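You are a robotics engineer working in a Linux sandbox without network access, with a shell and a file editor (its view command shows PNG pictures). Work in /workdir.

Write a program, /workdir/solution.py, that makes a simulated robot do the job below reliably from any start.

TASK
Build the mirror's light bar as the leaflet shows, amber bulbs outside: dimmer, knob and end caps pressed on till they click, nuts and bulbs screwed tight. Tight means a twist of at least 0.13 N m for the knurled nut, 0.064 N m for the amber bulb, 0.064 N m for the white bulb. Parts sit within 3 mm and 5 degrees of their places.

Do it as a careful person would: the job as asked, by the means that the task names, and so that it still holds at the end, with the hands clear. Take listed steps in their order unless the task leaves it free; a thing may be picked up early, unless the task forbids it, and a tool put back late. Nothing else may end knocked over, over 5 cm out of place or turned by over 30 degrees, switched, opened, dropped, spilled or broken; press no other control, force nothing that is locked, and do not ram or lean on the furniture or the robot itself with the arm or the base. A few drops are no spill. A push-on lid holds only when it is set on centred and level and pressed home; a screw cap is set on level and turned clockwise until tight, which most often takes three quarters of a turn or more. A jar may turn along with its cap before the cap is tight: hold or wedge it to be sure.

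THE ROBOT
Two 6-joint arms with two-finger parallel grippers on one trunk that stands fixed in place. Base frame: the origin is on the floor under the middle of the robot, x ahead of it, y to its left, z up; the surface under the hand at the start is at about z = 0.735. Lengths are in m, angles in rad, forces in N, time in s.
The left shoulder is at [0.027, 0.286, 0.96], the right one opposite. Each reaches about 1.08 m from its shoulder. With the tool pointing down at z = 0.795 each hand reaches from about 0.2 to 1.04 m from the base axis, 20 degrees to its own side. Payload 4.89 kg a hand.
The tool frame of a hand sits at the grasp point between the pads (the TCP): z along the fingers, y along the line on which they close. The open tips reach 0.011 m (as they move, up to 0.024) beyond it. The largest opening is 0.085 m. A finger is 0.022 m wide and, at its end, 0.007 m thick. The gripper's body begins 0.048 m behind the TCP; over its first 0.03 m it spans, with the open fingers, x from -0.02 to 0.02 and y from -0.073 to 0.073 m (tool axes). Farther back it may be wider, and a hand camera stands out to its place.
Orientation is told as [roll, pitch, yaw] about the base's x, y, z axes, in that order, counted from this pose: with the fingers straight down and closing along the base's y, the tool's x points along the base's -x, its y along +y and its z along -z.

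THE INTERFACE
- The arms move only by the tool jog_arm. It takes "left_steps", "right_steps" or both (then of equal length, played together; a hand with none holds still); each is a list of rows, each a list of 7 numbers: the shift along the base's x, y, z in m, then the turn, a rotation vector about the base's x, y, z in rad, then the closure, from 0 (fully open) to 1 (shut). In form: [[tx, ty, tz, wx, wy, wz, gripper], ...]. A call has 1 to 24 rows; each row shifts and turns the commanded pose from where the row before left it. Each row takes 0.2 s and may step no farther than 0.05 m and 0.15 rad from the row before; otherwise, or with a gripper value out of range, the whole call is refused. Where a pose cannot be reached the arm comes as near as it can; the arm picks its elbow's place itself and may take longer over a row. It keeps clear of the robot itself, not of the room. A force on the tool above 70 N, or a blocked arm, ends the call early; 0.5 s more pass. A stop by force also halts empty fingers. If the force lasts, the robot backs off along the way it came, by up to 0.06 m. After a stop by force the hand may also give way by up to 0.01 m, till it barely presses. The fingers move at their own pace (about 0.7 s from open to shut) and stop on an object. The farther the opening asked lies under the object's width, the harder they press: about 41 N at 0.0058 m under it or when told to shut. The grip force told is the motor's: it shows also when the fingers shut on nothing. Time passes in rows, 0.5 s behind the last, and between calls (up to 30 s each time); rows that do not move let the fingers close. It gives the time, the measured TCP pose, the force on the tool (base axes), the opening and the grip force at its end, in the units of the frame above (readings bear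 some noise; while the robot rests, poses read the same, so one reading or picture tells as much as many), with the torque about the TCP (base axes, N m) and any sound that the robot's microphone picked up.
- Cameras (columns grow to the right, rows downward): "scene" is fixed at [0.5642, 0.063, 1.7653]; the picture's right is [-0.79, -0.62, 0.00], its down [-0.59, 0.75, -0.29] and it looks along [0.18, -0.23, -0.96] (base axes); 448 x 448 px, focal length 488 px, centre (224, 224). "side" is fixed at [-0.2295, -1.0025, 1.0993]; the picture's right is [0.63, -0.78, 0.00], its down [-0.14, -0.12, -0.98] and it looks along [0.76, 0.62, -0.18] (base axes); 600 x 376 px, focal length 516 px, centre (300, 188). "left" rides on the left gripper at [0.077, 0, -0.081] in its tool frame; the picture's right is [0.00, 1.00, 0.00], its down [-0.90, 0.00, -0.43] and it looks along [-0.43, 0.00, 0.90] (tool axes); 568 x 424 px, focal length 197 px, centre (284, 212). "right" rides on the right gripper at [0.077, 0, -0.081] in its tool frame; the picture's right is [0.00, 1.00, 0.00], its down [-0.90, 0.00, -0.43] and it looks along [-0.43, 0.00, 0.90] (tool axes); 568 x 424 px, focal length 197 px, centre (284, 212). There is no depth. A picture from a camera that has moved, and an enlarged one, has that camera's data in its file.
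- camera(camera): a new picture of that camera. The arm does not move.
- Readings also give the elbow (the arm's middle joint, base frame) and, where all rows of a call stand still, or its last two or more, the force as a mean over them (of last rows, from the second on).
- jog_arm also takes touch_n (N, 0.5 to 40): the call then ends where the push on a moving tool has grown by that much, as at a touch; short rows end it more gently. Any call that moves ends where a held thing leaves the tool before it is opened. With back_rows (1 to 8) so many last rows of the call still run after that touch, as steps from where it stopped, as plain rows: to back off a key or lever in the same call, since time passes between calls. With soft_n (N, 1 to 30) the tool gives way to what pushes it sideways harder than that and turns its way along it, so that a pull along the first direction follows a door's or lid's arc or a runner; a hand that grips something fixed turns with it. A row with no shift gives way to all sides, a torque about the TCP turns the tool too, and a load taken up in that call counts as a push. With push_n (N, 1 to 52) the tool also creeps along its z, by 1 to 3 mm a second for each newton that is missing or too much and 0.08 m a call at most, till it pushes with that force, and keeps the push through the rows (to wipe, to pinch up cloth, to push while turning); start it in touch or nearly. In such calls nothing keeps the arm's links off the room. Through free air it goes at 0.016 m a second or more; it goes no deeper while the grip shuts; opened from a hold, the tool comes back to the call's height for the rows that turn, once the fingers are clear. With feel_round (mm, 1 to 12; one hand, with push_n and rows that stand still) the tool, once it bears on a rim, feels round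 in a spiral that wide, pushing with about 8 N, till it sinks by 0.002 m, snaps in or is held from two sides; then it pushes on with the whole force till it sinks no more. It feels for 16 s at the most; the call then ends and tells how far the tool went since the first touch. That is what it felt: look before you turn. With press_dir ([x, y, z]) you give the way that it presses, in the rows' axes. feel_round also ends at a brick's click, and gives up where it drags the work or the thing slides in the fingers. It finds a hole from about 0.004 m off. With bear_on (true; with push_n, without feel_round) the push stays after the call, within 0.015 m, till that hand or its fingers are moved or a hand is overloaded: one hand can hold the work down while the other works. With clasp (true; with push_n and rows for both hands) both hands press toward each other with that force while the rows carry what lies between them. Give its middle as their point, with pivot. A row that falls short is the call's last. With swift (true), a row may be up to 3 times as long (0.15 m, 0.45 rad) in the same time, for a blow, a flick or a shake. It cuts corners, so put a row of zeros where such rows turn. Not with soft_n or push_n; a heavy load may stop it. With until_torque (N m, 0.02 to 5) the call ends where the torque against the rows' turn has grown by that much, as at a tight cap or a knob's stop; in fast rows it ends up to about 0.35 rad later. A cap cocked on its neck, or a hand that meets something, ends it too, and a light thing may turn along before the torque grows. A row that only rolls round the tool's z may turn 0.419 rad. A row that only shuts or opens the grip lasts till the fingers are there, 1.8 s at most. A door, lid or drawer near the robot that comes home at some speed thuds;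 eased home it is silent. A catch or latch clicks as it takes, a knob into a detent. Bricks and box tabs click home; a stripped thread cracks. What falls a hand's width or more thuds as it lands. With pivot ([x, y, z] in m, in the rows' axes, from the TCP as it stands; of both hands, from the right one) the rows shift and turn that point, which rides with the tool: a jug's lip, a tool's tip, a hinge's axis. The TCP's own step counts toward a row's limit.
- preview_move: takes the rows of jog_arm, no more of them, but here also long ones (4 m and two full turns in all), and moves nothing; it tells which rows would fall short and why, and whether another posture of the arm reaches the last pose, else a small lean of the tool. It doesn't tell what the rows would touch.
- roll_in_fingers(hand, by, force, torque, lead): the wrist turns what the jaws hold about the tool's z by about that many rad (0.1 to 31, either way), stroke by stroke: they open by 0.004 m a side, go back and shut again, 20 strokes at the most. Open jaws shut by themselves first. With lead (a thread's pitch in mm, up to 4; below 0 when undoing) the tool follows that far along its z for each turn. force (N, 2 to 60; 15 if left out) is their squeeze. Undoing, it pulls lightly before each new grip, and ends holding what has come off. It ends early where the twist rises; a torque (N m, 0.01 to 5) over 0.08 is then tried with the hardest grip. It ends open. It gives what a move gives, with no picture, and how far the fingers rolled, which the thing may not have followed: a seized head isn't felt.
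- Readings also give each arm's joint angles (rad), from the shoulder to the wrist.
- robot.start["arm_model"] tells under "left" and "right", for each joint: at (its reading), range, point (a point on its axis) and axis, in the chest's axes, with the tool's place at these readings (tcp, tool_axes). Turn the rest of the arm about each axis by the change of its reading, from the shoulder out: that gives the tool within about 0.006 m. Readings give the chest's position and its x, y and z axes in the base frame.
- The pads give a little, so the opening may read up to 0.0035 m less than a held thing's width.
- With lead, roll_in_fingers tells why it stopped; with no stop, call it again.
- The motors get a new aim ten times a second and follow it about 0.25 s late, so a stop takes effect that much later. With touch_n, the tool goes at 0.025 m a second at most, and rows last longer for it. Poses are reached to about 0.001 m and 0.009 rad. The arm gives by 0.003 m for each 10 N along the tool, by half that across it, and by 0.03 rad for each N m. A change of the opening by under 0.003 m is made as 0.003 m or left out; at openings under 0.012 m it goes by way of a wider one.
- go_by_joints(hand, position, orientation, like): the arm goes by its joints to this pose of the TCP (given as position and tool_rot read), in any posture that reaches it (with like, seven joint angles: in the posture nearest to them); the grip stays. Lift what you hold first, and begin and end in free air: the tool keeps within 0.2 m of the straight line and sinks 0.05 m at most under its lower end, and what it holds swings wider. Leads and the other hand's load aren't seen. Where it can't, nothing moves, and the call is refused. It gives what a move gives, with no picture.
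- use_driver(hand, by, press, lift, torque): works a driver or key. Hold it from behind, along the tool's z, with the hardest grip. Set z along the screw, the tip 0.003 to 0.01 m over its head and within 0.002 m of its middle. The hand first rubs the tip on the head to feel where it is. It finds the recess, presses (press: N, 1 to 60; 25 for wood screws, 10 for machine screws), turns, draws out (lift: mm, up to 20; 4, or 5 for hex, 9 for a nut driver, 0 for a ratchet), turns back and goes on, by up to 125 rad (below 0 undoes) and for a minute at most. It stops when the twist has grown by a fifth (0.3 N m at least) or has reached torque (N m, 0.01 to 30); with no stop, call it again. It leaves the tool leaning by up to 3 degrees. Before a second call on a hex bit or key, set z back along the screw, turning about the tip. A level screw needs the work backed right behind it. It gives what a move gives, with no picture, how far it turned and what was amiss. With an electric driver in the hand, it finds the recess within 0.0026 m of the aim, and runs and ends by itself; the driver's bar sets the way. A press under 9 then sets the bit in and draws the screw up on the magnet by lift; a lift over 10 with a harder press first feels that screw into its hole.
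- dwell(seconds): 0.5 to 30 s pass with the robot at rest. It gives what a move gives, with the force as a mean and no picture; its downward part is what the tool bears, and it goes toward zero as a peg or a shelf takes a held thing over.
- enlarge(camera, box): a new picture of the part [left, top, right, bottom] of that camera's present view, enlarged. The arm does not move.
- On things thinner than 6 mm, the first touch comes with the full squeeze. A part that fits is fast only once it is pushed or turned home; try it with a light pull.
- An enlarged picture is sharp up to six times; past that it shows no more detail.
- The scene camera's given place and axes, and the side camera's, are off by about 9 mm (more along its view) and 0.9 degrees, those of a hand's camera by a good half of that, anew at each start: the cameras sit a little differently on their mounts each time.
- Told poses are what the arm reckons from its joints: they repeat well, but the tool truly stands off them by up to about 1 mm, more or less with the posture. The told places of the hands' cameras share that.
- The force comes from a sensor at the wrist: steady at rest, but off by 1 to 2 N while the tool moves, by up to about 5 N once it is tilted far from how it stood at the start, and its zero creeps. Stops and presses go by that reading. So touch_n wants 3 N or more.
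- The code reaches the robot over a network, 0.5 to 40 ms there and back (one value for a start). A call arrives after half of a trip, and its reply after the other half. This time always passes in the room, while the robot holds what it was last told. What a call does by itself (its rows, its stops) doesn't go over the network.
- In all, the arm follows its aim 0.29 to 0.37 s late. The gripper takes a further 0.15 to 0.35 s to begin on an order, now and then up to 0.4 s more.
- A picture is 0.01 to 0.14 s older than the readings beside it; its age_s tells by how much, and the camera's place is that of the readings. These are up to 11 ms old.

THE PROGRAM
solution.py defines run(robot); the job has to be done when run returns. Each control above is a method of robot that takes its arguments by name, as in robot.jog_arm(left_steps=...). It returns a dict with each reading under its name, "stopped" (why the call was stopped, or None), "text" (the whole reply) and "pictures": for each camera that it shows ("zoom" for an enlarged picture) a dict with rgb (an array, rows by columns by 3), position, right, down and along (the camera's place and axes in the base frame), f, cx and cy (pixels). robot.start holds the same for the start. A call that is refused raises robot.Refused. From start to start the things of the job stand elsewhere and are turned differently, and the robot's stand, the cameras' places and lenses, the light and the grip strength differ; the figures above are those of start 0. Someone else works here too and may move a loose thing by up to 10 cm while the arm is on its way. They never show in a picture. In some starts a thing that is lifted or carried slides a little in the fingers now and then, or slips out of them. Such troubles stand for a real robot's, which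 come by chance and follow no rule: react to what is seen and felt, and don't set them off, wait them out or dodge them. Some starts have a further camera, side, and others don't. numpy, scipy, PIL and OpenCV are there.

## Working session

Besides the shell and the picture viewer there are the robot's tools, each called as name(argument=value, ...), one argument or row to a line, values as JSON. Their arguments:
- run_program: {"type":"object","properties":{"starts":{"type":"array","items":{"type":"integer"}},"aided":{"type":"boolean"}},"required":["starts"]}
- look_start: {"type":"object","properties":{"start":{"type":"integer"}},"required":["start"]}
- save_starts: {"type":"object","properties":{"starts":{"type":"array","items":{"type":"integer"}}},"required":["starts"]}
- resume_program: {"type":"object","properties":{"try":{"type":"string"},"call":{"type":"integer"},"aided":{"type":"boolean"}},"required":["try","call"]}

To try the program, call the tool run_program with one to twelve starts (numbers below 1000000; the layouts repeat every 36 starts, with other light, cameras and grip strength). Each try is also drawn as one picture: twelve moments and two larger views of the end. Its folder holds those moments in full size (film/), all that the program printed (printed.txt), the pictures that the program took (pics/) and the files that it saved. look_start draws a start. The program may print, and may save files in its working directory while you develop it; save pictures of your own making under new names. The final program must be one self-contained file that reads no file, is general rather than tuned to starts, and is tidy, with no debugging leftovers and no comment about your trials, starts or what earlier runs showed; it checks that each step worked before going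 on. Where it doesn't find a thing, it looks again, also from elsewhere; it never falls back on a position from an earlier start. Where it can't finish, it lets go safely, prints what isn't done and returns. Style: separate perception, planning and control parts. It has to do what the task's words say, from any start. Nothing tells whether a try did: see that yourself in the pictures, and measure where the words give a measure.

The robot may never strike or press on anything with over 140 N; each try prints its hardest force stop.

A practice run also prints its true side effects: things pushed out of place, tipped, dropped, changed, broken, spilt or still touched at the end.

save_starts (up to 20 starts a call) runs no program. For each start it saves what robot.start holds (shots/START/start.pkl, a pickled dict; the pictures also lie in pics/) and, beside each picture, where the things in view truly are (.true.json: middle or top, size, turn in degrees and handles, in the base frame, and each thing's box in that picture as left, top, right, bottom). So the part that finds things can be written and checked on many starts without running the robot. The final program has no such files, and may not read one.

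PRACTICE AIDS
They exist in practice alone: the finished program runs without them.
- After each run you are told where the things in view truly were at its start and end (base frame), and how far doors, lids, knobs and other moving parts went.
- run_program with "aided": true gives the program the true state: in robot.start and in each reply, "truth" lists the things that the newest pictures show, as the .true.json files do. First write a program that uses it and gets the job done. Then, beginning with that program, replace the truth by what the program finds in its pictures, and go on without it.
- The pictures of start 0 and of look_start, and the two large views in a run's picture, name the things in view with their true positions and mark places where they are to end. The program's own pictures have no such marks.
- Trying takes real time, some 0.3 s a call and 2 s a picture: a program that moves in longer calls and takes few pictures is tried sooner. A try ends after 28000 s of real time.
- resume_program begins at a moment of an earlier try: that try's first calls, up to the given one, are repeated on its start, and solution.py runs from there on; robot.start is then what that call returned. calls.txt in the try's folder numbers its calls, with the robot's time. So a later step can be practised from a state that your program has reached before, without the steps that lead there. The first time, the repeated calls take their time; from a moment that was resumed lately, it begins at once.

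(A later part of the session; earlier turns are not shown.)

```bash
cd /workdir && cat src/00_base.py src/28_scene.py src/40_arm.py src/42_space.py
```

```text
"""Build the mirror's light bar with two arms.

The file has four parts: the kit's geometry, perception, planning and control; the job's steps come last.
Lengths are in metres, angles in radians, poses are 4 x 4 matrices in the robot's base frame.
"""
import copy
import itertools
import re
from collections import Counter
from contextlib import contextmanager
from dataclasses import dataclass, field, replace
from functools import cached_property, lru_cache

import cv2
import numpy as np
from scipy.ndimage import binary_fill_holes, grey_opening
from scipy.optimize import least_squares
from scipy.spatial import ConvexHull
from scipy.spatial.transform import Rotation

MM = 0.001
DEG = np.pi / 180
TABLE = 0.735
EX, EY, UP = np.eye(3)
DOWN = np.diag([-1.0, 1.0, -1.0])
YAWS = np.arange(24) * 15 * DEG
HANDS = ("right", "left")


class Setback(Exception):
    """A step did not work, but may be tried again."""


def unit(v):
    v = np.asarray(v, float)
    return v / np.maximum(np.linalg.norm(v, axis=-1, keepdims=True), 1e-12)


def turn(vector):
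    return Rotation.from_rotvec(vector).as_matrix()


def turn_vector(matrix):
    return Rotation.from_matrix(matrix[:3, :3]).as_rotvec()


def pose(position=(0, 0, 0), axes=None):
    T = np.eye(4)
    T[:3, 3] = position
    if axes is not None:
        T[:3, :3] = axes
    return T


def nudge(x):
    """The pose of a shift x[:3] and a turn x[3:6]."""
    return pose(x[:3], turn(x[3:6]))


def inverse(T):
    return pose(-T[:3, :3].T @ T[:3, 3], T[:3, :3].T)


def apply(T, points):
    """Points moved by a pose; with a stack of poses, one set of points for each."""
    return np.asarray(points) @ T[..., :3, :3].swapaxes(-1, -2) + (T[:3, 3] if T.ndim == 2 else T[..., None, :3, 3])


def shifted(T, shift):
    """A pose, or a stack of poses, moved without turning."""
    T = np.array(T)
    T[..., :3, 3] += shift
    return T


def slid(T, x):
    """A pose shifted by x[:3] and turned about the vertical by x[3]."""
    return pose(T[:3, 3] + x[:3], turn(UP * x[3]) @ T[:3, :3])


def heading(vector):
    return np.arctan2(vector[1], vector[0])


def angle_between(a, b):
    return np.arccos(np.clip(unit(a) @ unit(b), -1, 1))


def gap(A, B):
    """Distance between the origins of two poses."""
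    return np.linalg.norm(A[:3, 3] - B[:3, 3])


def ramp(value, low, high):
    return np.clip((value - low) / (high - low), 0, 1)


def morph(image, operation, size):
    """Open or close a map with a disc of some cells across."""
    disc = cv2.getStructuringElement(cv2.MORPH_ELLIPSE, (size, size))
    return cv2.morphologyEx(image.astype(np.uint8), operation, disc) > 0


def distance_to(cells):
    """For each cell of a map, how many cells away the nearest of some cells is."""
    return cv2.distanceTransform((~cells).astype(np.uint8), cv2.DIST_L2, 5)


def bare_bench(view, free):
    """Pixels of the bench's colour in wide smooth stretches; tape, and known things outside a mask, join these up."""
    shade, tinted, tape = np.log(view.smooth + 10), view.tints["bare"] > 128, view.tints["tape"] > 128
    slope = np.hypot(cv2.Sobel(shade, -1, 1, 0), cv2.Sobel(shade, -1, 0, 1)).max(2) / 8
    grain = np.median(np.r_[slope[tinted & free], 0])
    even = morph(tinted & free & (slope < max(3.5 * grain, 0.03)), cv2.MORPH_OPEN, 3)
    joining = morph(view.clear, cv2.MORPH_ERODE, 9) & ~free | morph(morph(tape, cv2.MORPH_OPEN, 3), cv2.MORPH_DILATE, 7)
    count, stretch = cv2.connectedComponents((even | joining).astype(np.uint8), connectivity=4)
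    wide = np.bincount(stretch[even], minlength=count) > 0.04 * free.size
    return morph(wide[stretch], cv2.MORPH_DILATE, 11) & (tinted | tape) & free


def map_bench(views, solids):
    """Two maps: the heights of whatever stands on the bench besides some known solids, and where the bench is firm."""
    free = {view: morph(view.beside(solids), cv2.MORPH_ERODE, 7) for view in views}
    masks = {view: np.dstack([mask, bare_bench(view, mask)]).astype(np.uint8) for view, mask in free.items()}

    def tally(height, slant=np.inf):
        """For each cell, how many views show it, and how many of them show the bare bench there."""
        counts = np.zeros((*BENCH.shape, 2), np.uint8)
        for view, mask in masks.items():
            eye = view.camera[:3, 3]
            steep = eye[0] - BENCH.xy[..., :1] < slant * (eye[2] - TABLE)
            counts += view.sample(mask, BENCH.pixels(view, TABLE + height), nearest=True) * steep
        return counts[..., 0], counts[..., 1]

    def covered(height):
        seen, bare = tally(height)
        return (seen > 0) & (bare < np.clip(0.3 * seen, 0.7, 1.5))

    def massive(cells):
        return binary_fill_holes(morph(morph(cells, cv2.MORPH_OPEN, 5), cv2.MORPH_CLOSE, 15))

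    seen, bare = tally(0, slant=0.8)
    open_bench = morph(bare > 0.7 * np.maximum(seen, 1), cv2.MORPH_OPEN, 9)
    front = np.where(open_bench.any(0), open_bench.argmax(0), BENCH.shape[0])
    on_bench = np.arange(BENCH.shape[0])[:, None] >= grey_opening(front, size=121, mode="nearest") + 2
    marked = on_bench & covered(0)
    standing, heights = massive(marked), np.zeros(BENCH.shape, np.float32)
    for level in np.array([6, 12, 20, 30, 42, 56, 72, 90, 115, 145, 180]) * MM:
        heights[standing] = level
        standing &= massive(covered(level) & standing)
    widths = 2 * BENCH.cell * cv2.dilate(distance_to(heights == 0), np.ones((81, 81)))
    heights = np.minimum(heights, 1.15 * widths)  # what stands firmly is hardly taller than it is wide
    return heights, on_bench & ~morph(marked, cv2.MORPH_CLOSE, 25)


class Scene:
    """What is known of the bench: the rail with the parts built on, the loose things and the clutter around them."""

    def __init__(self):
        self.rail = None
        self.built = []
        self.loose = []
        self.clutter = np.full(BENCH.shape, 0.11, np.float32)
        self.firm = np.zeros(BENCH.shape, bool)
        self.caution = 1.0  # the map has the clutter as high as it could be; this share of that is reckoned with

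    @property
    def assembly(self):
        """The rail and the built parts, whose poses are kept in the rail's frame."""
        if self.rail is None:
            return []
        return [Thing("rail", self.rail)] + [Thing(part.kind, self.rail @ part.pose) for part in self.built]

    @property
    def rail_shape(self):
        """The rail with the built parts. Those that sit with some play only hide it; their edges are not used."""
        solids = list(SHAPES["rail"].solids)
        for part in self.built:
            sunk = shifted(part.pose, -0.004 * UP) if part.kind == "sleeve" else part.pose  # the socket shows inside it
            solids += part.shape.at(sunk, PLAIN if part.kind in ("cover", "rosette", "sleeve") else None)
        return Shape(solids, SHAPES["rail"].bores)

    def things(self, without=()):
        return self.assembly + [thing for thing in self.loose if thing not in without]

    def lacking(self, kinds):
        """Those of a list of kinds that the loose things don't supply."""
        return list((Counter(kinds) - Counter(thing.kind for thing in self.loose)).elements())

    def solids(self, without=()):
        return solids_of(self.things(without))

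    def heights(self, without=(), added=()):
        heights = self.clutter * np.float32(self.caution) * ((self.clutter > 0.013) | (self.caution == 1))
        for solid in self.solids(without) + solids_of(added):
            cells = BENCH.footprint(solid.points)
            tops = np.clip(solid.top(BENCH.xy[cells]), solid.points[:, 2].min(), solid.points[:, 2].max())
            heights[cells] = np.maximum(heights[cells], tops - TABLE)
        return heights


# ======================================================================================================================
# PLANNING
# ======================================================================================================================

def tool_axes(yaw, tilt=0.0):
    """The tool's axes when it points down, turned by yaw, then tilted about its closing line (camera up: positive)."""
    return turn(UP * yaw) @ DOWN @ turn(EY * tilt)


class Arm:
    """Kinematics of one arm in its usual posture (elbow up). The left arm is the mirror image of the right one."""

    def __init__(self, start, hand):
        model = start["arm_model"][hand]
        self.mirror = np.array([1.0, 1.0 if hand == "right" else -1.0, 1.0])
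        base, shoulder, _, elbow, wrist, bend, flange = np.array(model["point"])
        across, tcp = unit(model["axis"][1]), np.array(model["tcp"])
        self.base = base + start["chest position"]
        self.upper = np.linalg.norm(np.cross(elbow - shoulder, across))
        self.fore = np.linalg.norm(np.cross(wrist - elbow, across))
        self.offset = abs((bend - base) @ across)
        self.link = abs((flange - bend) @ unit(model["axis"][5]))
        self.tool = abs((tcp - bend) @ unit(model["tool_axes"][2]))
        self.limits = np.delete(np.array(model["range"]), 2, 0) + np.array([[0.15, -0.1]] * 5 + [[0.08, -0.08]])
        self.limits[4] = 0.4, np.pi - 0.4

    def wrist(self, tools):
        """For a stack of tool poses: the wrist's centre, the base's angle and the axes of the wrist's links."""
        z = tools[..., :3, 2] * self.mirror
        centre = (tools[..., :3, 3] - self.base) * self.mirror - self.tool * z
        swing = np.arctan2(centre[..., 1], centre[..., 0]) - np.arcsin(
            np.minimum(self.offset / np.hypot(centre[..., 0], centre[..., 1]), 1))
        across = np.stack([-np.sin(swing), np.cos(swing), 0 * swing], -1)
        return centre, swing, across, unit(np.cross(z, across))

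    def wrist_skin(self, tools):
        """Points on the underside of the wrist's links and of the forearm's end, which are taken as a row of balls."""
        centre, _, across, link = self.wrist(tools)
        around = unit(np.vstack([circle(1, 0, count=6), circle(1, -0.6, count=9), circle(1, -1.7, count=5), -UP]))
        balls = [(0, 0, 0.055), (0.5, 0, 0.06)] + [(1, b, 0.069) for b in np.linspace(0, 1, 5)]
        middles = [self.base + self.mirror * (centre - a * self.link * link - b * self.offset * across)
                   for a, b, _ in balls]
        return np.concatenate([middle[..., None, :] + ball[2] * around for middle, ball in zip(middles, balls)], -2)

    def solve(self, tools, spare=0.0):
        """Joint angles for a stack of tool poses; NaN where a joint would have less travel left than `spare`."""
        x, z = tools[..., :3, 0] * self.mirror, tools[..., :3, 2] * self.mirror
        centre, swing, across, link = self.wrist(tools)
        with np.errstate(invalid="ignore"):
            ahead = np.cross(across, UP)
            wrist = centre - self.link * link
            out, high = np.sum(wrist * ahead, -1), wrist[..., 2]
            elbow = np.arccos((out ** 2 + high ** 2 - self.upper ** 2 - self.fore ** 2) / (2 * self.upper * self.fore))
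            lift = np.arctan2(out, high) - np.arctan2(self.fore * np.sin(elbow), self.upper + self.fore * np.cos(elbow))
            dip = np.arctan2(-link[..., 2], np.sum(link * ahead, -1))
            spin = np.arctan2(-np.sum(x * np.cross(z, link), -1), -np.sum(x * link, -1))
            joints = np.stack([swing, lift, elbow, lift + elbow - dip, np.arccos(np.sum(z * across, -1)), spin], -1)
            inside = np.all((joints >= self.limits[:, 0] + spare) & (joints <= self.limits[:, 1] - spare), -1)
        return np.where(inside[..., None], joints, np.nan)

    def reaches(self, tools):
        return np.isfinite(self.solve(tools)[..., 0])

    def forward(self, joints):
        """The tool's pose at some joint angles."""
        swing, lift, elbow, wrist, bend, spin = joints
        ahead = np.array([np.cos(swing), np.sin(swing), 0])
        across = np.cross(UP, ahead)
        at_elbow = self.upper * (np.sin(lift) * ahead + np.cos(lift) * UP)
        at_wrist = at_elbow + self.fore * (np.sin(lift + elbow) * ahead + np.cos(lift + elbow) * UP)
        dip = lift + elbow - wrist
        link = np.cos(dip) * ahead - np.sin(dip) * UP
        centre = at_wrist + self.offset * across + self.link * link
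        z = np.cos(bend) * across + np.sin(bend) * np.cross(across, link)
        x = -np.cos(spin) * link - np.sin(spin) * np.cross(z, link)
        x, z = x * self.mirror, z * self.mirror
        return pose(self.base + self.mirror * centre + self.tool * z, np.c_[x, np.cross(z, x), z])

    def sweep(self, start, goal, pace=1.0):
        """Tool poses along the straight way in joint space, at most `pace` times a row's step apart."""
        count = 2
        while True:
            shares = np.linspace(0, 1, count + 1)[1:, None]
            tools = [self.forward(q) for q in np.vstack([start, start + shares * (goal - start)])]
            worst = max(max(gap(a, b) / 0.045, np.linalg.norm(turn_vector(b @ inverse(a))) / 0.14)
                        for a, b in zip(tools, tools[1:]))
            if worst <= pace:
                return tools[1:]
            count = int(count * worst / pace) + 1


class Space:
    """How far any point is from the bench and from what stands on it, given a map of heights."""
    LEVELS = np.r_[np.arange(0, 48, 2), np.arange(48, 80, 4), np.arange(80, 140, 10), np.arange(140, 361, 20)] * MM

    def __init__(self, heights):
        self.heights = heights
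        self.layers, layer = np.empty((len(self.LEVELS), *BENCH.shape), np.float16), 0.3
        for k, (level, rise) in enumerate(zip(self.LEVELS, np.diff(self.LEVELS, prepend=-0.002))):
            beside = distance_to(heights > max(level - rise / 2, 0))
            self.layers[k] = layer = np.minimum((beside - 0.5) * BENCH.cell, layer + rise, dtype=np.float32)

    def distance(self, points, bench_weight=1.0):
        """The distance from the bench itself counts `bench_weight` times: it is known best."""
        z = points[..., 2] - TABLE
        level = np.interp(z, self.LEVELS, np.arange(len(self.LEVELS)))
        below = np.minimum(level.astype(int), len(self.LEVELS) - 2)
        i, j = BENCH.index(points)
        low, high = self.layers[below, i, j].astype(float), self.layers[below + 1, i, j]
        return np.minimum(low + (level - below) * (high - low) + np.maximum(z - self.LEVELS[-1], 0), bench_weight * z)

    def clearance(self, arm, tools, body, bench_weight=1.0):
        """For a stack of tool poses, the least distance of the wrist and of a body (points in the tool's frame)."""
        parts = np.array_split(tools, len(tools) // 200 + 1)
        return np.concatenate([self.distance(np.concatenate([apply(part, body), arm.wrist_skin(part)], 1),
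                                             bench_weight).min(1) for part in parts])


def raised(arm, tool, height):
    """A tool pose lifted to a height, and drawn toward the arm's base as far as its reach needs."""
    inward = unit((arm.base - tool[:3, 3]) * (1, 1, 0))
    for drawn in np.arange(0, 0.3, 0.01):
        lifted = shifted(tool, UP * max(height - tool[2, 3], 0) + drawn * inward)
        if arm.reaches(lifted):
            return lifted
    return tool


def plan_route(arm, space, joints, goal, body):
    """Tool poses along the lowest clear way from some joint angles to a goal; a pose comes twice at each corner."""
    start, end = arm.forward(joints), arm.solve(goal)
    if np.isnan(end[0]):
        raise Setback("a place is out of reach")
    ends = space.clearance(arm, np.array([start, goal]), body)
    routes = []
    for height in min(start[2, 3], goal[2, 3]) + np.array([0, 0.03, 0.06, 0.09, 0.13, 0.18, 0.25, 0.33]):
        corners = [arm.solve(raised(arm, tool, height)) for tool in (start, goal) if tool[2, 3] < height - 0.005]
        corners = [joints] + [q for q in corners if np.isfinite(q[0])] + [end]
        route = [tool for a, b in zip(corners, corners[1:]) for tool in arm.sweep(a, b) + [arm.forward(b)]]
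        fine = np.array([tool for a, b in zip(corners, corners[1:]) for tool in arm.sweep(a, b, 0.3)])
        wanted = np.minimum.reduce([np.full(len(fine), 0.022)] + [
            near - 0.003 + 0.3 * np.linalg.norm(fine[:, :2, 3] - tool[:2, 3], axis=1)
            for near, tool in zip(ends, (start, goal))])
        routes.append(((space.clearance(arm, fine, body) - wanted).min(), route))
        if routes[-1][0] >= 0:
            return route
    spare, route = max(routes, key=lambda r: r[0])
    if spare < -0.015:
        raise Setback("no clear way leads there")
    return route


def viewpoint(arm, space, target, choices, distance):
    """The first clear tool pose in reach, with one of the given axes, whose camera has the target in free view."""
    line = np.array([-np.sin(0.27), 0, np.cos(0.27)])
    inward = unit((arm.base - target) * (1, 1, 0))
    tools = np.array([pose(target + share * distance * inward - axes @ (CAMERA_ON_TOOL[:3, 3] + distance * line), axes)
                      for share in (0, 0.15, 0.3, 0.45, 0.6) for axes in choices])
    seen = np.array([apply(inverse(tool @ CAMERA_ON_TOOL), target) for tool in tools])
    across, down = seen[:, 0] / seen[:, 2], seen[:, 1] / seen[:, 2]
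    tools = tools[arm.reaches(tools) & (np.abs(across) < 0.7) & (down > -0.65) & (down < 0.15)]
    tools = tools[space.clearance(arm, tools, gripper_skin(FULL_OPENING)) > 0.015] if len(tools) else tools
    return tools[0] if len(tools) else None


def vantage(arm, space, tool, body, screens, targets):
    """A clear pose near a tool pose, whose camera sees some points past the solids that ride on the tool; or None."""
    x, y, z = tool[:3, :3].T
    shifts = lattice((0, -25, -50, -75, 25), (0, -50, 50, -100, 100), (0, -35, -70, -110)) @ np.array([x, y, z])
    shifts = np.vstack([shifts + up * UP for up in (0, 0.025, 0.06)])
    tools = np.array([shifted(tool, shift) for shift in shifts])
    in_tool = (targets - tools[:, None, :3, 3]) @ tool[:3, :3]
    in_camera = apply(inverse(CAMERA_ON_TOOL), in_tool.reshape(-1, 3))
    across, down = (in_camera[:, :2] / np.maximum(in_camera[:, 2:], 1e-3)).T
    seen = (np.abs(across) < 0.88) & (down > -0.8) & (down < 0.48)
    for solid in screens:
        seen &= solid.entry(CAMERA_ON_TOOL[:3, 3], in_tool.reshape(-1, 3), 0.003) > 1
    sight = unit(apply(tools, CAMERA_ON_TOOL[None, :3, 3]) - targets)
    along = targets + np.array([0.006, 0.012, 0.02, 0.03, 0.045, 0.065, 0.09])[:, None, None, None] * sight
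    open_above = np.all(along[..., 2] > TABLE + space.heights[BENCH.index(along)], 0)
    seen = seen.reshape(len(tools), -1)
    costs = np.linalg.norm(shifts, axis=1) / 0.15 - 3 * seen.mean(1) - 2 * (seen & open_above).mean(1)
    usable = arm.reaches(tools) & (space.clearance(arm, tools, body) > 0.012)
    return tools[usable][costs[usable].argmin()] if usable.any() else None
```

```bash
cd /workdir && cat src/44_plan.py
```

```text
@dataclass
class Fitting:
    """How a kind of part goes on; heights are in mm above its seat."""
    entry: float  # where it first meets the rail's pins, studs or sockets
    caught: float  # below this they hold it in line
    most_tilt: float  # of the tool that brings it, in degrees
    clicks: bool = False
    thread: float = 0.0  # where its thread takes
    lead: float = 0.0
    torque: float = 0.0
    squeeze: float = 0.0  # of the fingers while they run it down its thread

    @property
    def force(self):
        """A push that leads it onto its seat, yet is too light to shift it in the fingers."""
        return 11 if self.clicks else 8


FITTINGS = {
    "dimmer": Fitting(8, 6.3, 1, clicks=True),
    "cover": Fitting(32, 9, 26),
    "nut": Fitting(11, 8, 1, thread=5, lead=0.8, torque=0.18, squeeze=20),
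    "knob": Fitting(11, 6, 1, clicks=True),
    "cap": Fitting(11, 6, 1, clicks=True),
    "rosette": Fitting(29, 12, 26),
    "sleeve": Fitting(19, 8, 38),
    "bulb": Fitting(20, 14, 76, thread=8.4, lead=2.8, torque=0.1, squeeze=8),
}


@dataclass
class Seat:
    """A part's place in the rail's frame, in mm."""
    kind: str
    x: float
    height: float

    @property
    def fitting(self):
        return FITTINGS[self.kind.split()[-1]]

    @property
    def pose(self):
        return pose((self.x * MM, 0, self.height * MM), turn(UP * np.pi / 2) if self.kind == "cap" else None)

    def carries(self, rail, thing):
        """Whether a part stands on this seat's pins, stud or socket already."""
        off = inverse(rail @ self.pose) @ thing.pose
        return (thing.kind == self.kind and off[2, 2] > 0.985 and np.hypot(*off[:2, 3]) < 0.003
                and off[2, 3] < self.fitting.caught * MM)

    def __str__(self):
        return f"the {self.kind} at {self.x:+.0f} mm"


# The leaflet's steps, in their order.
LEAFLET = [
    [Seat("dimmer", 0, BASE_TOP)],
    [Seat("cover", 0, BASE_TOP)],
    [Seat("nut", x, COVER_TOP) for x in STUDS],
    [Seat("knob", 0, COVER_TOP + 3)] + [Seat("cap", x, BASE_TOP) for x in CAP_PLACES],
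    [Seat("rosette", x, COVER_TOP) for x in SOCKETS],
    [Seat("sleeve", x, COVER_TOP + 10) for x in SOCKETS],
    [Seat(f"{colour} bulb", x, 110) for colour, x in zip(("amber", "white", "white", "amber"), SOCKETS)],
]

BOXES = ("dimmer", "cap", "cover")
TILTS = np.array([0, -12, 12, -25, 25, -37, 37, -45, 45, -53, 53]) * DEG
HOVER = 0.045


@dataclass
class Move:
    """How a hand takes a part (`grasp` is the tool's pose in the part's frame) and where it brings it.

    With a seat, the part is fitted there; otherwise it is set down at the goal, or pulled there over the bench.
    """
    thing: Thing
    hand: str
    grasp: np.ndarray
    width: float
    opening: float
    cost: float
    goal: np.ndarray = None
    seat: Seat = None
    pulled: bool = False
    askew: np.ndarray = field(default_factory=pose)  # how the closing fingers turn the part, in its own frame

    @property
    def approach(self):
        """The tool's pose before it comes down around the part."""
        tool = self.thing.pose @ self.grasp
        return shifted(tool, (0.025 if self.pulled else HOVER) * way_out(tool))


def cheapest_first(moves):
    return sorted(moves, key=lambda move: move.cost)


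def grip_axes(thing):
    """Axes of the tool whose pads would lie flat on a part, or touch it on a diameter."""
    axes = thing.pose[:3, :3]
    if "bulb" in thing.kind:
        every = [turn(UP * yaw) @ turn(EX * roll * DEG) @ tool_axes(0, tilt)
                 for yaw in YAWS for roll in (0, -18, 18, -28, 28) for tilt in TILTS]
        return [a for a in every if abs(a[:, 1] @ axes[:, 2]) < 0.42]
    if thing.kind in BOXES:
        sides = {"cover": (1,), "dimmer": (0, 1), "cap": (0, 1, 2)}[thing.kind]
        lines = [sign * axes[:, k] for k in sides for sign in (1, -1)]
    else:
        level = unit(np.cross(axes[:, 2], EY if abs(axes[2, 2]) > 0.99 else UP))
        lines = [turn(axes[:, 2] * yaw) @ level for yaw in YAWS]
    downs = [(y, unit(y * y[2] - UP)) for y in lines if abs(y[2]) < 0.48]
    return [np.c_[np.cross(y, z), y, z] @ turn(EY * tilt) for y, z in downs for tilt in TILTS]


def grips(thing, up):
    """Triples (tool pose, width, cost) of grips whose tips stay off the ground, now and when `up` points up."""
    main, points, centre = apply(thing.pose, thing.shape.solids[0].points), thing.points, thing.middle
    deepest, room = 0.6 * thing.shape.middle[2], 0.0018
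    if thing.kind == "rosette" and thing.upright:  # its rim is so low that the tips go right down to the bench
        deepest, room = thing.shape.middle[2], 0.0
    low = thing.kind == "rosette" or (thing.kind in BOXES and not thing.upright and thing.pose[2, :3] @ up > 0.5)
    shifts = range(-100, 101, 20) if thing.kind == "cover" else (0, -4.5, 4.5) + (-8.5, 8.5) * bool(low)
    choices = [(shift * MM, deepest) for shift in shifts]
    if "bulb" in thing.kind:
        centre, deepest, choices = thing.pose[:3, 3], 0.014, [(0, 0.014), (0, 0.005)]
    floors = [(normal, (points @ normal).min() + room) for normal in (UP, thing.pose[:3, :3] @ up)]
    least = 0.002 if floors[1][0][2] > 0.5 else 0.001 if thing.kind == "rosette" or "bulb" in thing.kind else -0.003
    for axes, (shift, depth) in itertools.product(grip_axes(thing), choices):
        x, y, z = axes.T
        width = 2 * GLOBE * MM if "bulb" in thing.kind else round(np.ptp(main @ y), 3)
        start = centre + shift * (unit(x * (1, 1, 0)) if thing.kind == "cover" else x)
        for normal, level in floors:
            corner = start @ normal - 0.011 * abs(normal @ x) - (width / 2 + 0.0105) * abs(normal @ y)
            depth = min(depth, (corner - level) / max(-normal @ z, 0.05))
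        if depth > least:
            off_centre = (shift / 0.06) ** 2 if thing.kind == "cover" else abs(shift) / 0.02
            cost = (0.6 * (angle_between(z, -UP) / (45 * DEG)) ** 2 + 2 * abs(y[2]) + off_centre
                    + ramp(depth, min(deepest, 0.008), 0.0) + ramp(depth, 0.002, -0.003))
            if "bulb" in thing.kind and not thing.upright:
                cost += 1.5 * ramp(x @ thing.pose[:3, 2], -0.25, 0.0)  # the globe would hide the base from the camera
            yield pose(start + (depth - finger_reach(width)) * z, axes), width, cost


def way_out(tools):
    """The direction in which open fingers leave a part: as nearly upward as they can without brushing it."""
    closing = tools[..., :3, 1]
    return unit(UP - closing * closing[..., 2:])


def strain(arm, tools, rise):
    """A cost for working at some tool poses and above them; infinite where that is out of reach."""
    joints, above = arm.solve(tools, 0.035), arm.solve(shifted(tools, rise), 0.035)
    cost = ramp(np.minimum(joints[..., 2], above[..., 2]), 0.75, 0.25) + 0.5 * ramp(np.abs(joints[..., 5]), 1.4, 3.0)
    return np.where(np.isfinite(cost), cost, np.inf)


def crowding(arm, space, tools, opening):
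    """A cost for having the open gripper at some tool poses; infinite where it would touch something."""
    body = gripper_skin(round(opening, 3))
    room = np.minimum(space.clearance(arm, tools, body, 5),
                      space.clearance(arm, shifted(tools, 0.02 * way_out(tools)), body, 5))
    return np.where(room > 0.0008, 3 * ramp(room, 0.008, 0.0) ** 2, np.inf)


def picks(arms, space, thing, up):
    """The ways to take a part that are in reach and clear, the best first."""
    options, moves = list(grips(thing, up)), []
    for (hand, arm), width in itertools.product(arms.items(), {width for _, width, _ in options}):
        tools, costs = (np.array([option[k] for option in options if option[1] == width]) for k in (0, 2))
        costs = costs + strain(arm, tools, HOVER * way_out(tools))
        tools, costs = tools[np.isfinite(costs)], costs[np.isfinite(costs)]
        if len(tools):
            openings = width + np.array([0.014, 0.007])
            extra = np.array([crowding(arm, space, tools, opening) for opening in openings]) + [[0], [0.5]]
            moves += [Move(thing, hand, inverse(thing.pose) @ tool, width, openings[k], cost)
                      for tool, k, cost in zip(tools, extra.argmin(0), costs + extra.min(0)) if np.isfinite(cost)]
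    return cheapest_first(moves)


def deliveries(arms, space, moves, goals, most_tilt, rise):
    """For each goal that one of the moves can take its part to, the best such move."""
    best = {}
    for hand, width in {(move.hand, move.width) for move in moves}:
        own = [move for move in moves if (move.hand, move.width) == (hand, width)]
        tools = np.array(goals)[:, None] @ np.array([move.grasp for move in own])
        tilts = np.arccos(np.clip(-tools[..., 2, 2], -1, 1))
        costs = [move.cost for move in own] + strain(arms[hand], tools, rise * UP) + 0.6 * (tilts / (45 * DEG)) ** 2
        costs[(tilts > most_tilt) | (np.abs(tools[..., 2, 1]) > 0.6)] = np.inf
        ranked = np.argsort(costs, axis=1)[:, :max(1200 // len(goals), 6)]
        pairs = [(g, m) for g, row in enumerate(ranked) for m in row if np.isfinite(costs[g, m])]
        if pairs:
            extras = crowding(arms[hand], space, shifted([tools[pair] for pair in pairs], 0.005 * UP), width + 0.007)
            for (g, m), extra in zip(pairs, extras):
                if costs[g, m] + extra < (best[g].cost if g in best else np.inf):
                    best[g] = replace(own[m], cost=costs[g, m] + extra, goal=goals[g])
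    return cheapest_first(best.values())


def laid(thing, up):
    """A part's pose on the bench, with its middle over the origin, when the direction `up` of its own frame is up."""
    axes = Rotation.align_vectors([UP], [up])[0].as_matrix()
    return pose(np.r_[-(axes @ thing.shape.middle)[:2], -(thing.shape.points @ axes.T)[:, 2].min()], axes)


def next_ups(thing):
    """Directions of a part's own frame that may be up when it is set down again, the more useful first."""
    now = thing.pose[2, :3]
    if "bulb" in thing.kind:
        spins = YAWS[::6] if thing.upright else [heading(now)]
        return [turn(UP * spin) @ (np.cos(BULB_LEAN), 0, np.sin(BULB_LEAN)) for spin in spins]
    if now[2] < -0.7:
        return [EY, -EY] + [EX, -EX] * (thing.kind not in BOXES)
    side = unit(now * (np.eye(3)[np.abs(now[:2]).argmax()] if thing.kind in BOXES else (1, 1, 0)))
    return [UP] if thing.upright else [UP, side]


def outward(rail, seat):
    """The direction from the rail's middle toward a seat."""
    return np.sign(seat.x) * rail[:3, 0]


class Planner:
    """Finds the next move that brings one part nearer to its seat. After setbacks it varies its choice of grip."""

    def __init__(self, arms, scene, thing, setbacks=0):
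        self.arms, self.scene, self.thing, self.setbacks = arms, scene, thing, setbacks
        self.space = Space(scene.heights([thing]))

    def picks(self, thing, up):
        chance, spread = np.random.default_rng(self.setbacks), np.clip(self.setbacks - 1, 0, 3)
        return cheapest_first(replace(move, cost=move.cost + spread * chance.random())
                              for move in picks(self.arms, self.space, thing, up))

    def to_seat(self, thing, seat):
        """The best move straight to the seat, or None."""
        if not (thing.upright or "bulb" in thing.kind):
            return None
        goals = [self.scene.rail @ seat.pose @ pose(axes=turn(UP * yaw))
                 for yaw in ((0, np.pi) if thing.kind in BOXES else YAWS)]
        if thing.kind == "cover":
            goals = [min(goals, key=lambda goal: angle_between(goal[:3, 0], thing.pose[:3, 0]))]
        moves = self.picks(thing, UP)
        groups = [(moves, goals)]
        if thing.kind == "cap":  # the fingers are wider than a cap, and must not stand out toward the cover
            away = outward(self.scene.rail, seat)
            groups = [([move for move in moves if goal[:3, :3] @ move.grasp[:3, 3] @ away > 0.003], [goal])
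                      for goal in goals]
        found = [replace(move, seat=seat) for group in groups for move in deliveries(
            self.arms, self.space, *group, seat.fitting.most_tilt * DEG, seat.fitting.entry * MM + 0.03)]
        return min(found, key=lambda move: move.cost, default=None)

    def at_seat(self, seat):
        """The best way to hold a part at its seat, or None if there is no room for that."""
        return self.to_seat(Thing(seat.kind, self.scene.rail @ seat.pose), seat)

    def spots(self, near, kept_free=False):
        """Places on the bench, outside cells to be kept free, with room for the part and for the fingers around it."""
        radius = np.linalg.norm(self.thing.shape.points - self.thing.shape.middle, axis=1).max()
        next_door = (self.scene.caution == 1) & (np.abs(BENCH.xy[..., 1] - self.scene.rail[1, 3]) > 0.4)
        firm = distance_to(~self.scene.firm | kept_free | next_door) * BENCH.cell
        room = np.minimum(self.space.layers[0], firm + 0.008) - radius
        merit = np.minimum(room, 0.045) - 0.1 * np.linalg.norm(BENCH.xy - near, axis=-1)
        merit = np.where(room > 0.014, merit, -1).astype(np.float32)
        return [BENCH.xy[cell] for cell in BENCH.peaks(merit, -0.5, 0.03, 8)]

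    def to_bench(self, moves, up, spots):
        """Those of some moves that can set the part down at one of the spots, the best first."""
        rest, ranked = laid(self.thing, up), []
        for rank, spot in enumerate(spots):
            found = deliveries(self.arms, self.space, moves, [flat(spot, yaw) @ rest for yaw in YAWS], 56 * DEG, HOVER)
            round_one = up @ UP > 0.9 and self.thing.kind not in BOXES
            ranked += [replace(move, cost=move.cost + 0.15 * rank) for move in found[:1 if round_one else 24]]
            if len(ranked) >= 40:
                break
        return cheapest_first(ranked)

    def aside(self, kept_free):
        """A move that takes the part off some cells, or None."""
        up = next_ups(self.thing)[-1]
        moves = self.picks(self.thing, up)[:150]
        return next(iter(self.to_bench(moves, up, self.spots((0.66, self.thing.middle[1]), kept_free))), None)

    def toward(self, seat, thing=None, stops=2):
        """The first move on a way to the seat with so many stops at most, bearing the whole way's cost; or None."""
        thing = thing or self.thing
        best = self.to_seat(thing, seat)
        if not stops or thing.kind == "cover" or (best and (best.cost < 4 or seat.carries(self.scene.rail, thing))):
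            return best
        spots = self.spots((0.66, apply(self.scene.rail, seat.pose[:3, 3])[1] / 3))
        for further, up in itertools.product(range(stops), next_ups(thing)):
            tried = []
            for move in self.to_bench(self.picks(thing, up)[:150], up, spots):
                if len(tried) >= (5 if further else 10) or (best and best.cost < move.cost + 3):
                    break
                if all(gap(move.goal, other) > 0.02 or np.linalg.norm(turn_vector(move.goal @ inverse(other))) > 0.7
                       for other in tried):
                    tried.append(move.goal)
                    rest = self.toward(seat, Thing(thing.kind, move.goal), further)
                    if rest and (not best or move.cost + rest.cost + 1.5 < best.cost):
                        best = replace(move, cost=move.cost + rest.cost + 1.5)
            if best and best.cost < 9:
                break
        return best

    def pull(self, seat):
        """A move that draws the cover nearer with a finger in each of two of its holes; or None."""
        cover, moves = self.thing, []
        inward = cover.pose[:3, 1] * -np.sign(cover.pose[0, 1])
        shifts = np.arange(0, 0.12, 0.01)[:, None] * inward
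        lifts = (self.to_seat(Thing("cover", shifted(cover.pose, shift)), seat) for shift in shifts)
        needed = next((k for k, lift in enumerate(lifts) if lift and lift.cost < 6), len(shifts))
        ways = itertools.product(self.arms.items(), (*STUDS, 0), np.arange(15, 46, 5) * DEG, (1, -1))
        for (hand, arm), along, tilt, side in ways:
            axes, depth = tool_axes(heading(side * inward), side * tilt), 0.021 * np.sin(tilt) * np.cos(tilt)
            corner = apply(cover.pose, (along * MM, 0, COVER_HEIGHT * MM - depth)) + inward * depth / np.tan(2 * tilt)
            tool = pose(corner + 0.011 * side * axes[:, 0] - finger_reach(FULL_OPENING) * axes[:, 2], axes)
            tools = np.array([shifted(tool, shift) for shift in shifts[:needed + 3]])
            costs = strain(arm, tools, 0.025 * UP)
            last = np.cumprod(np.isfinite(costs + crowding(arm, self.space, tools, FULL_OPENING))).sum() - 1
            if last > 2:
                cost = costs[0] + abs(tilt - 25 * DEG) + abs(along) / 200 - last
                moves.append(Move(cover, hand, inverse(cover.pose) @ tool, 0, FULL_OPENING, cost,
                                  shifted(cover.pose, shifts[last]), pulled=True))
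        return min(moves, key=lambda move: move.cost, default=None)

    def fetch(self):
        """A move that brings the part nearer by a grip that is askew, or None."""
        thing, space, up, moves = self.thing, Space(self.scene.heights()), next_ups(self.thing)[-1], []
        for skew in np.array([15, -15, 30, -30, 45, -45]) * DEG:
            turned = Thing(thing.kind, pose(thing.middle, turn(UP * skew)) @ pose(-thing.middle) @ thing.pose)
            for move in [move for move in self.picks(turned, up) if move.width < 0.05][:25]:
                tool = turned.pose @ move.grasp
                x, y, z = apply(inverse(tool) @ thing.pose, thing.shape.skin).T
                span = 2 * np.abs(y[(np.abs(x) < 0.013) & (z < finger_reach(move.width) + 0.002)]).max(initial=0)
                extra = crowding(self.arms[move.hand], space, tool[None], FULL_OPENING)[0] + 200 * (span - move.width)
                if np.isfinite(extra):
                    moves.append(replace(move, opening=FULL_OPENING, cost=move.cost + extra + abs(skew)))
        for move in self.to_bench(moves, up, self.spots((0.66, thing.middle[1]))):
            askew = inverse(thing.pose) @ move.thing.pose
            move = replace(move, thing=thing, grasp=askew @ move.grasp)
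            if "bulb" in thing.kind:  # the fingers turn all but a globe in line
                return replace(move, goal=move.goal @ inverse(askew))
            return replace(move, askew=askew)
        return None

    def nearer(self, seat):
        """A move for a part that no plain grip can bring to its seat, or None."""
        return self.pull(seat) if self.thing.kind == "cover" else self.fetch()


def headroom(arms, move):
    """A map of the level up to which things may stand without being in the way of a move."""
    start, shift = move.thing.pose, (move.goal - move.thing.pose)[:3, 3]
    places = [move.goal] if move.seat else []
    if move.pulled:
        places = [shifted(start, share * shift) for share in np.linspace(0, 1, 12)]
    tools = np.array([start] + places) @ move.grasp
    points = np.vstack([*apply(tools, gripper_skin(round(move.opening, 3))), *arms[move.hand].wrist_skin(tools),
                        *(apply(place, move.thing.shape.skin) for place in places)])
    levels = np.full(BENCH.shape, np.inf, np.float32)
    np.minimum.at(levels, BENCH.index(points), points[:, 2] - 0.006)
    return cv2.erode(levels, cv2.getStructuringElement(cv2.MORPH_ELLIPSE, (11, 11)))


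def make_room(arms, scene, thing, seat):
    """Plan for a part as if its small neighbours were gone. Gives a move that takes one out of its way, or None."""
    cleared = copy.copy(scene)
    cleared.loose = [other for other in scene.loose if other is thing or other.kind in ("rack", "cover")]
    planner = Planner(arms, cleared, thing)
    moves = list(filter(None, [planner.toward(seat) or planner.nearer(seat), planner.at_seat(seat)]))
    if not moves:
        return None
    levels = np.min([headroom(arms, move) for move in moves], 0)
    skins = {other: apply(other.pose, other.shape.skin) for other in scene.loose if other not in cleared.loose}
    in_the_way = [other for other, skin in skins.items() if np.any(skin[:, 2] > levels[BENCH.index(skin)])]
    return next(filter(None, (Planner(arms, scene, other).aside(levels < TABLE + 0.06) for other in in_the_way)), None)


def pairings(scene, seats):
    """Pairs of a part and a seat, the best first: parts that lie on the rail, then the rest from right to left."""
    pairs = []
    for kind in sorted({seat.kind for seat in seats}):
        things = sorted((thing for thing in scene.loose if thing.kind == kind), key=lambda thing: thing.middle[1])
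        places = sorted((seat for seat in seats if seat.kind == kind), key=lambda seat: (scene.rail @ seat.pose)[1, 3])
        for (i, thing), (k, seat) in itertools.product(enumerate(things), enumerate(places)):
            on_rail = thing.propped and abs(apply(inverse(scene.rail), thing.middle)[1]) < 0.045
            pairs.append(((not seat.carries(scene.rail, thing), not on_rail, abs(i - k),
                           gap(thing.pose, scene.rail @ seat.pose)), thing, seat))
    return [pair[1:] for pair in sorted(pairs, key=lambda pair: pair[0])]


def next_move(arms, scene, seats, setbacks):
    """The next move toward filling some seats, or None. Where seats or parts are hemmed in, it makes room first."""
    pairs = pairings(scene, seats)
    for scene.caution in (1, 0.62, 0.4):
        stuck = []
        for thing, seat in pairs:
            planner = Planner(arms, scene, thing, setbacks)
            if planner.at_seat(seat):
                if move := planner.toward(seat):
                    return move
                stuck.append(thing)
        for thing, seat in pairs:
            if move := make_room(arms, scene, thing, seat):
                return move
            if thing in stuck and (move := Planner(arms, scene, thing).nearer(seat)):
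                return move
    return None


def screwing_grip(arms, space, thing):
    """The best grip from straight above on a part that stands on its thread."""
    for move in picks(arms, space, thing, UP):
        if move.grasp[2, 2] < -0.999 and np.hypot(*move.grasp[:2, 3]) < MM:
            return move
    raise Setback(f"no hand can turn the {thing.kind}")
```

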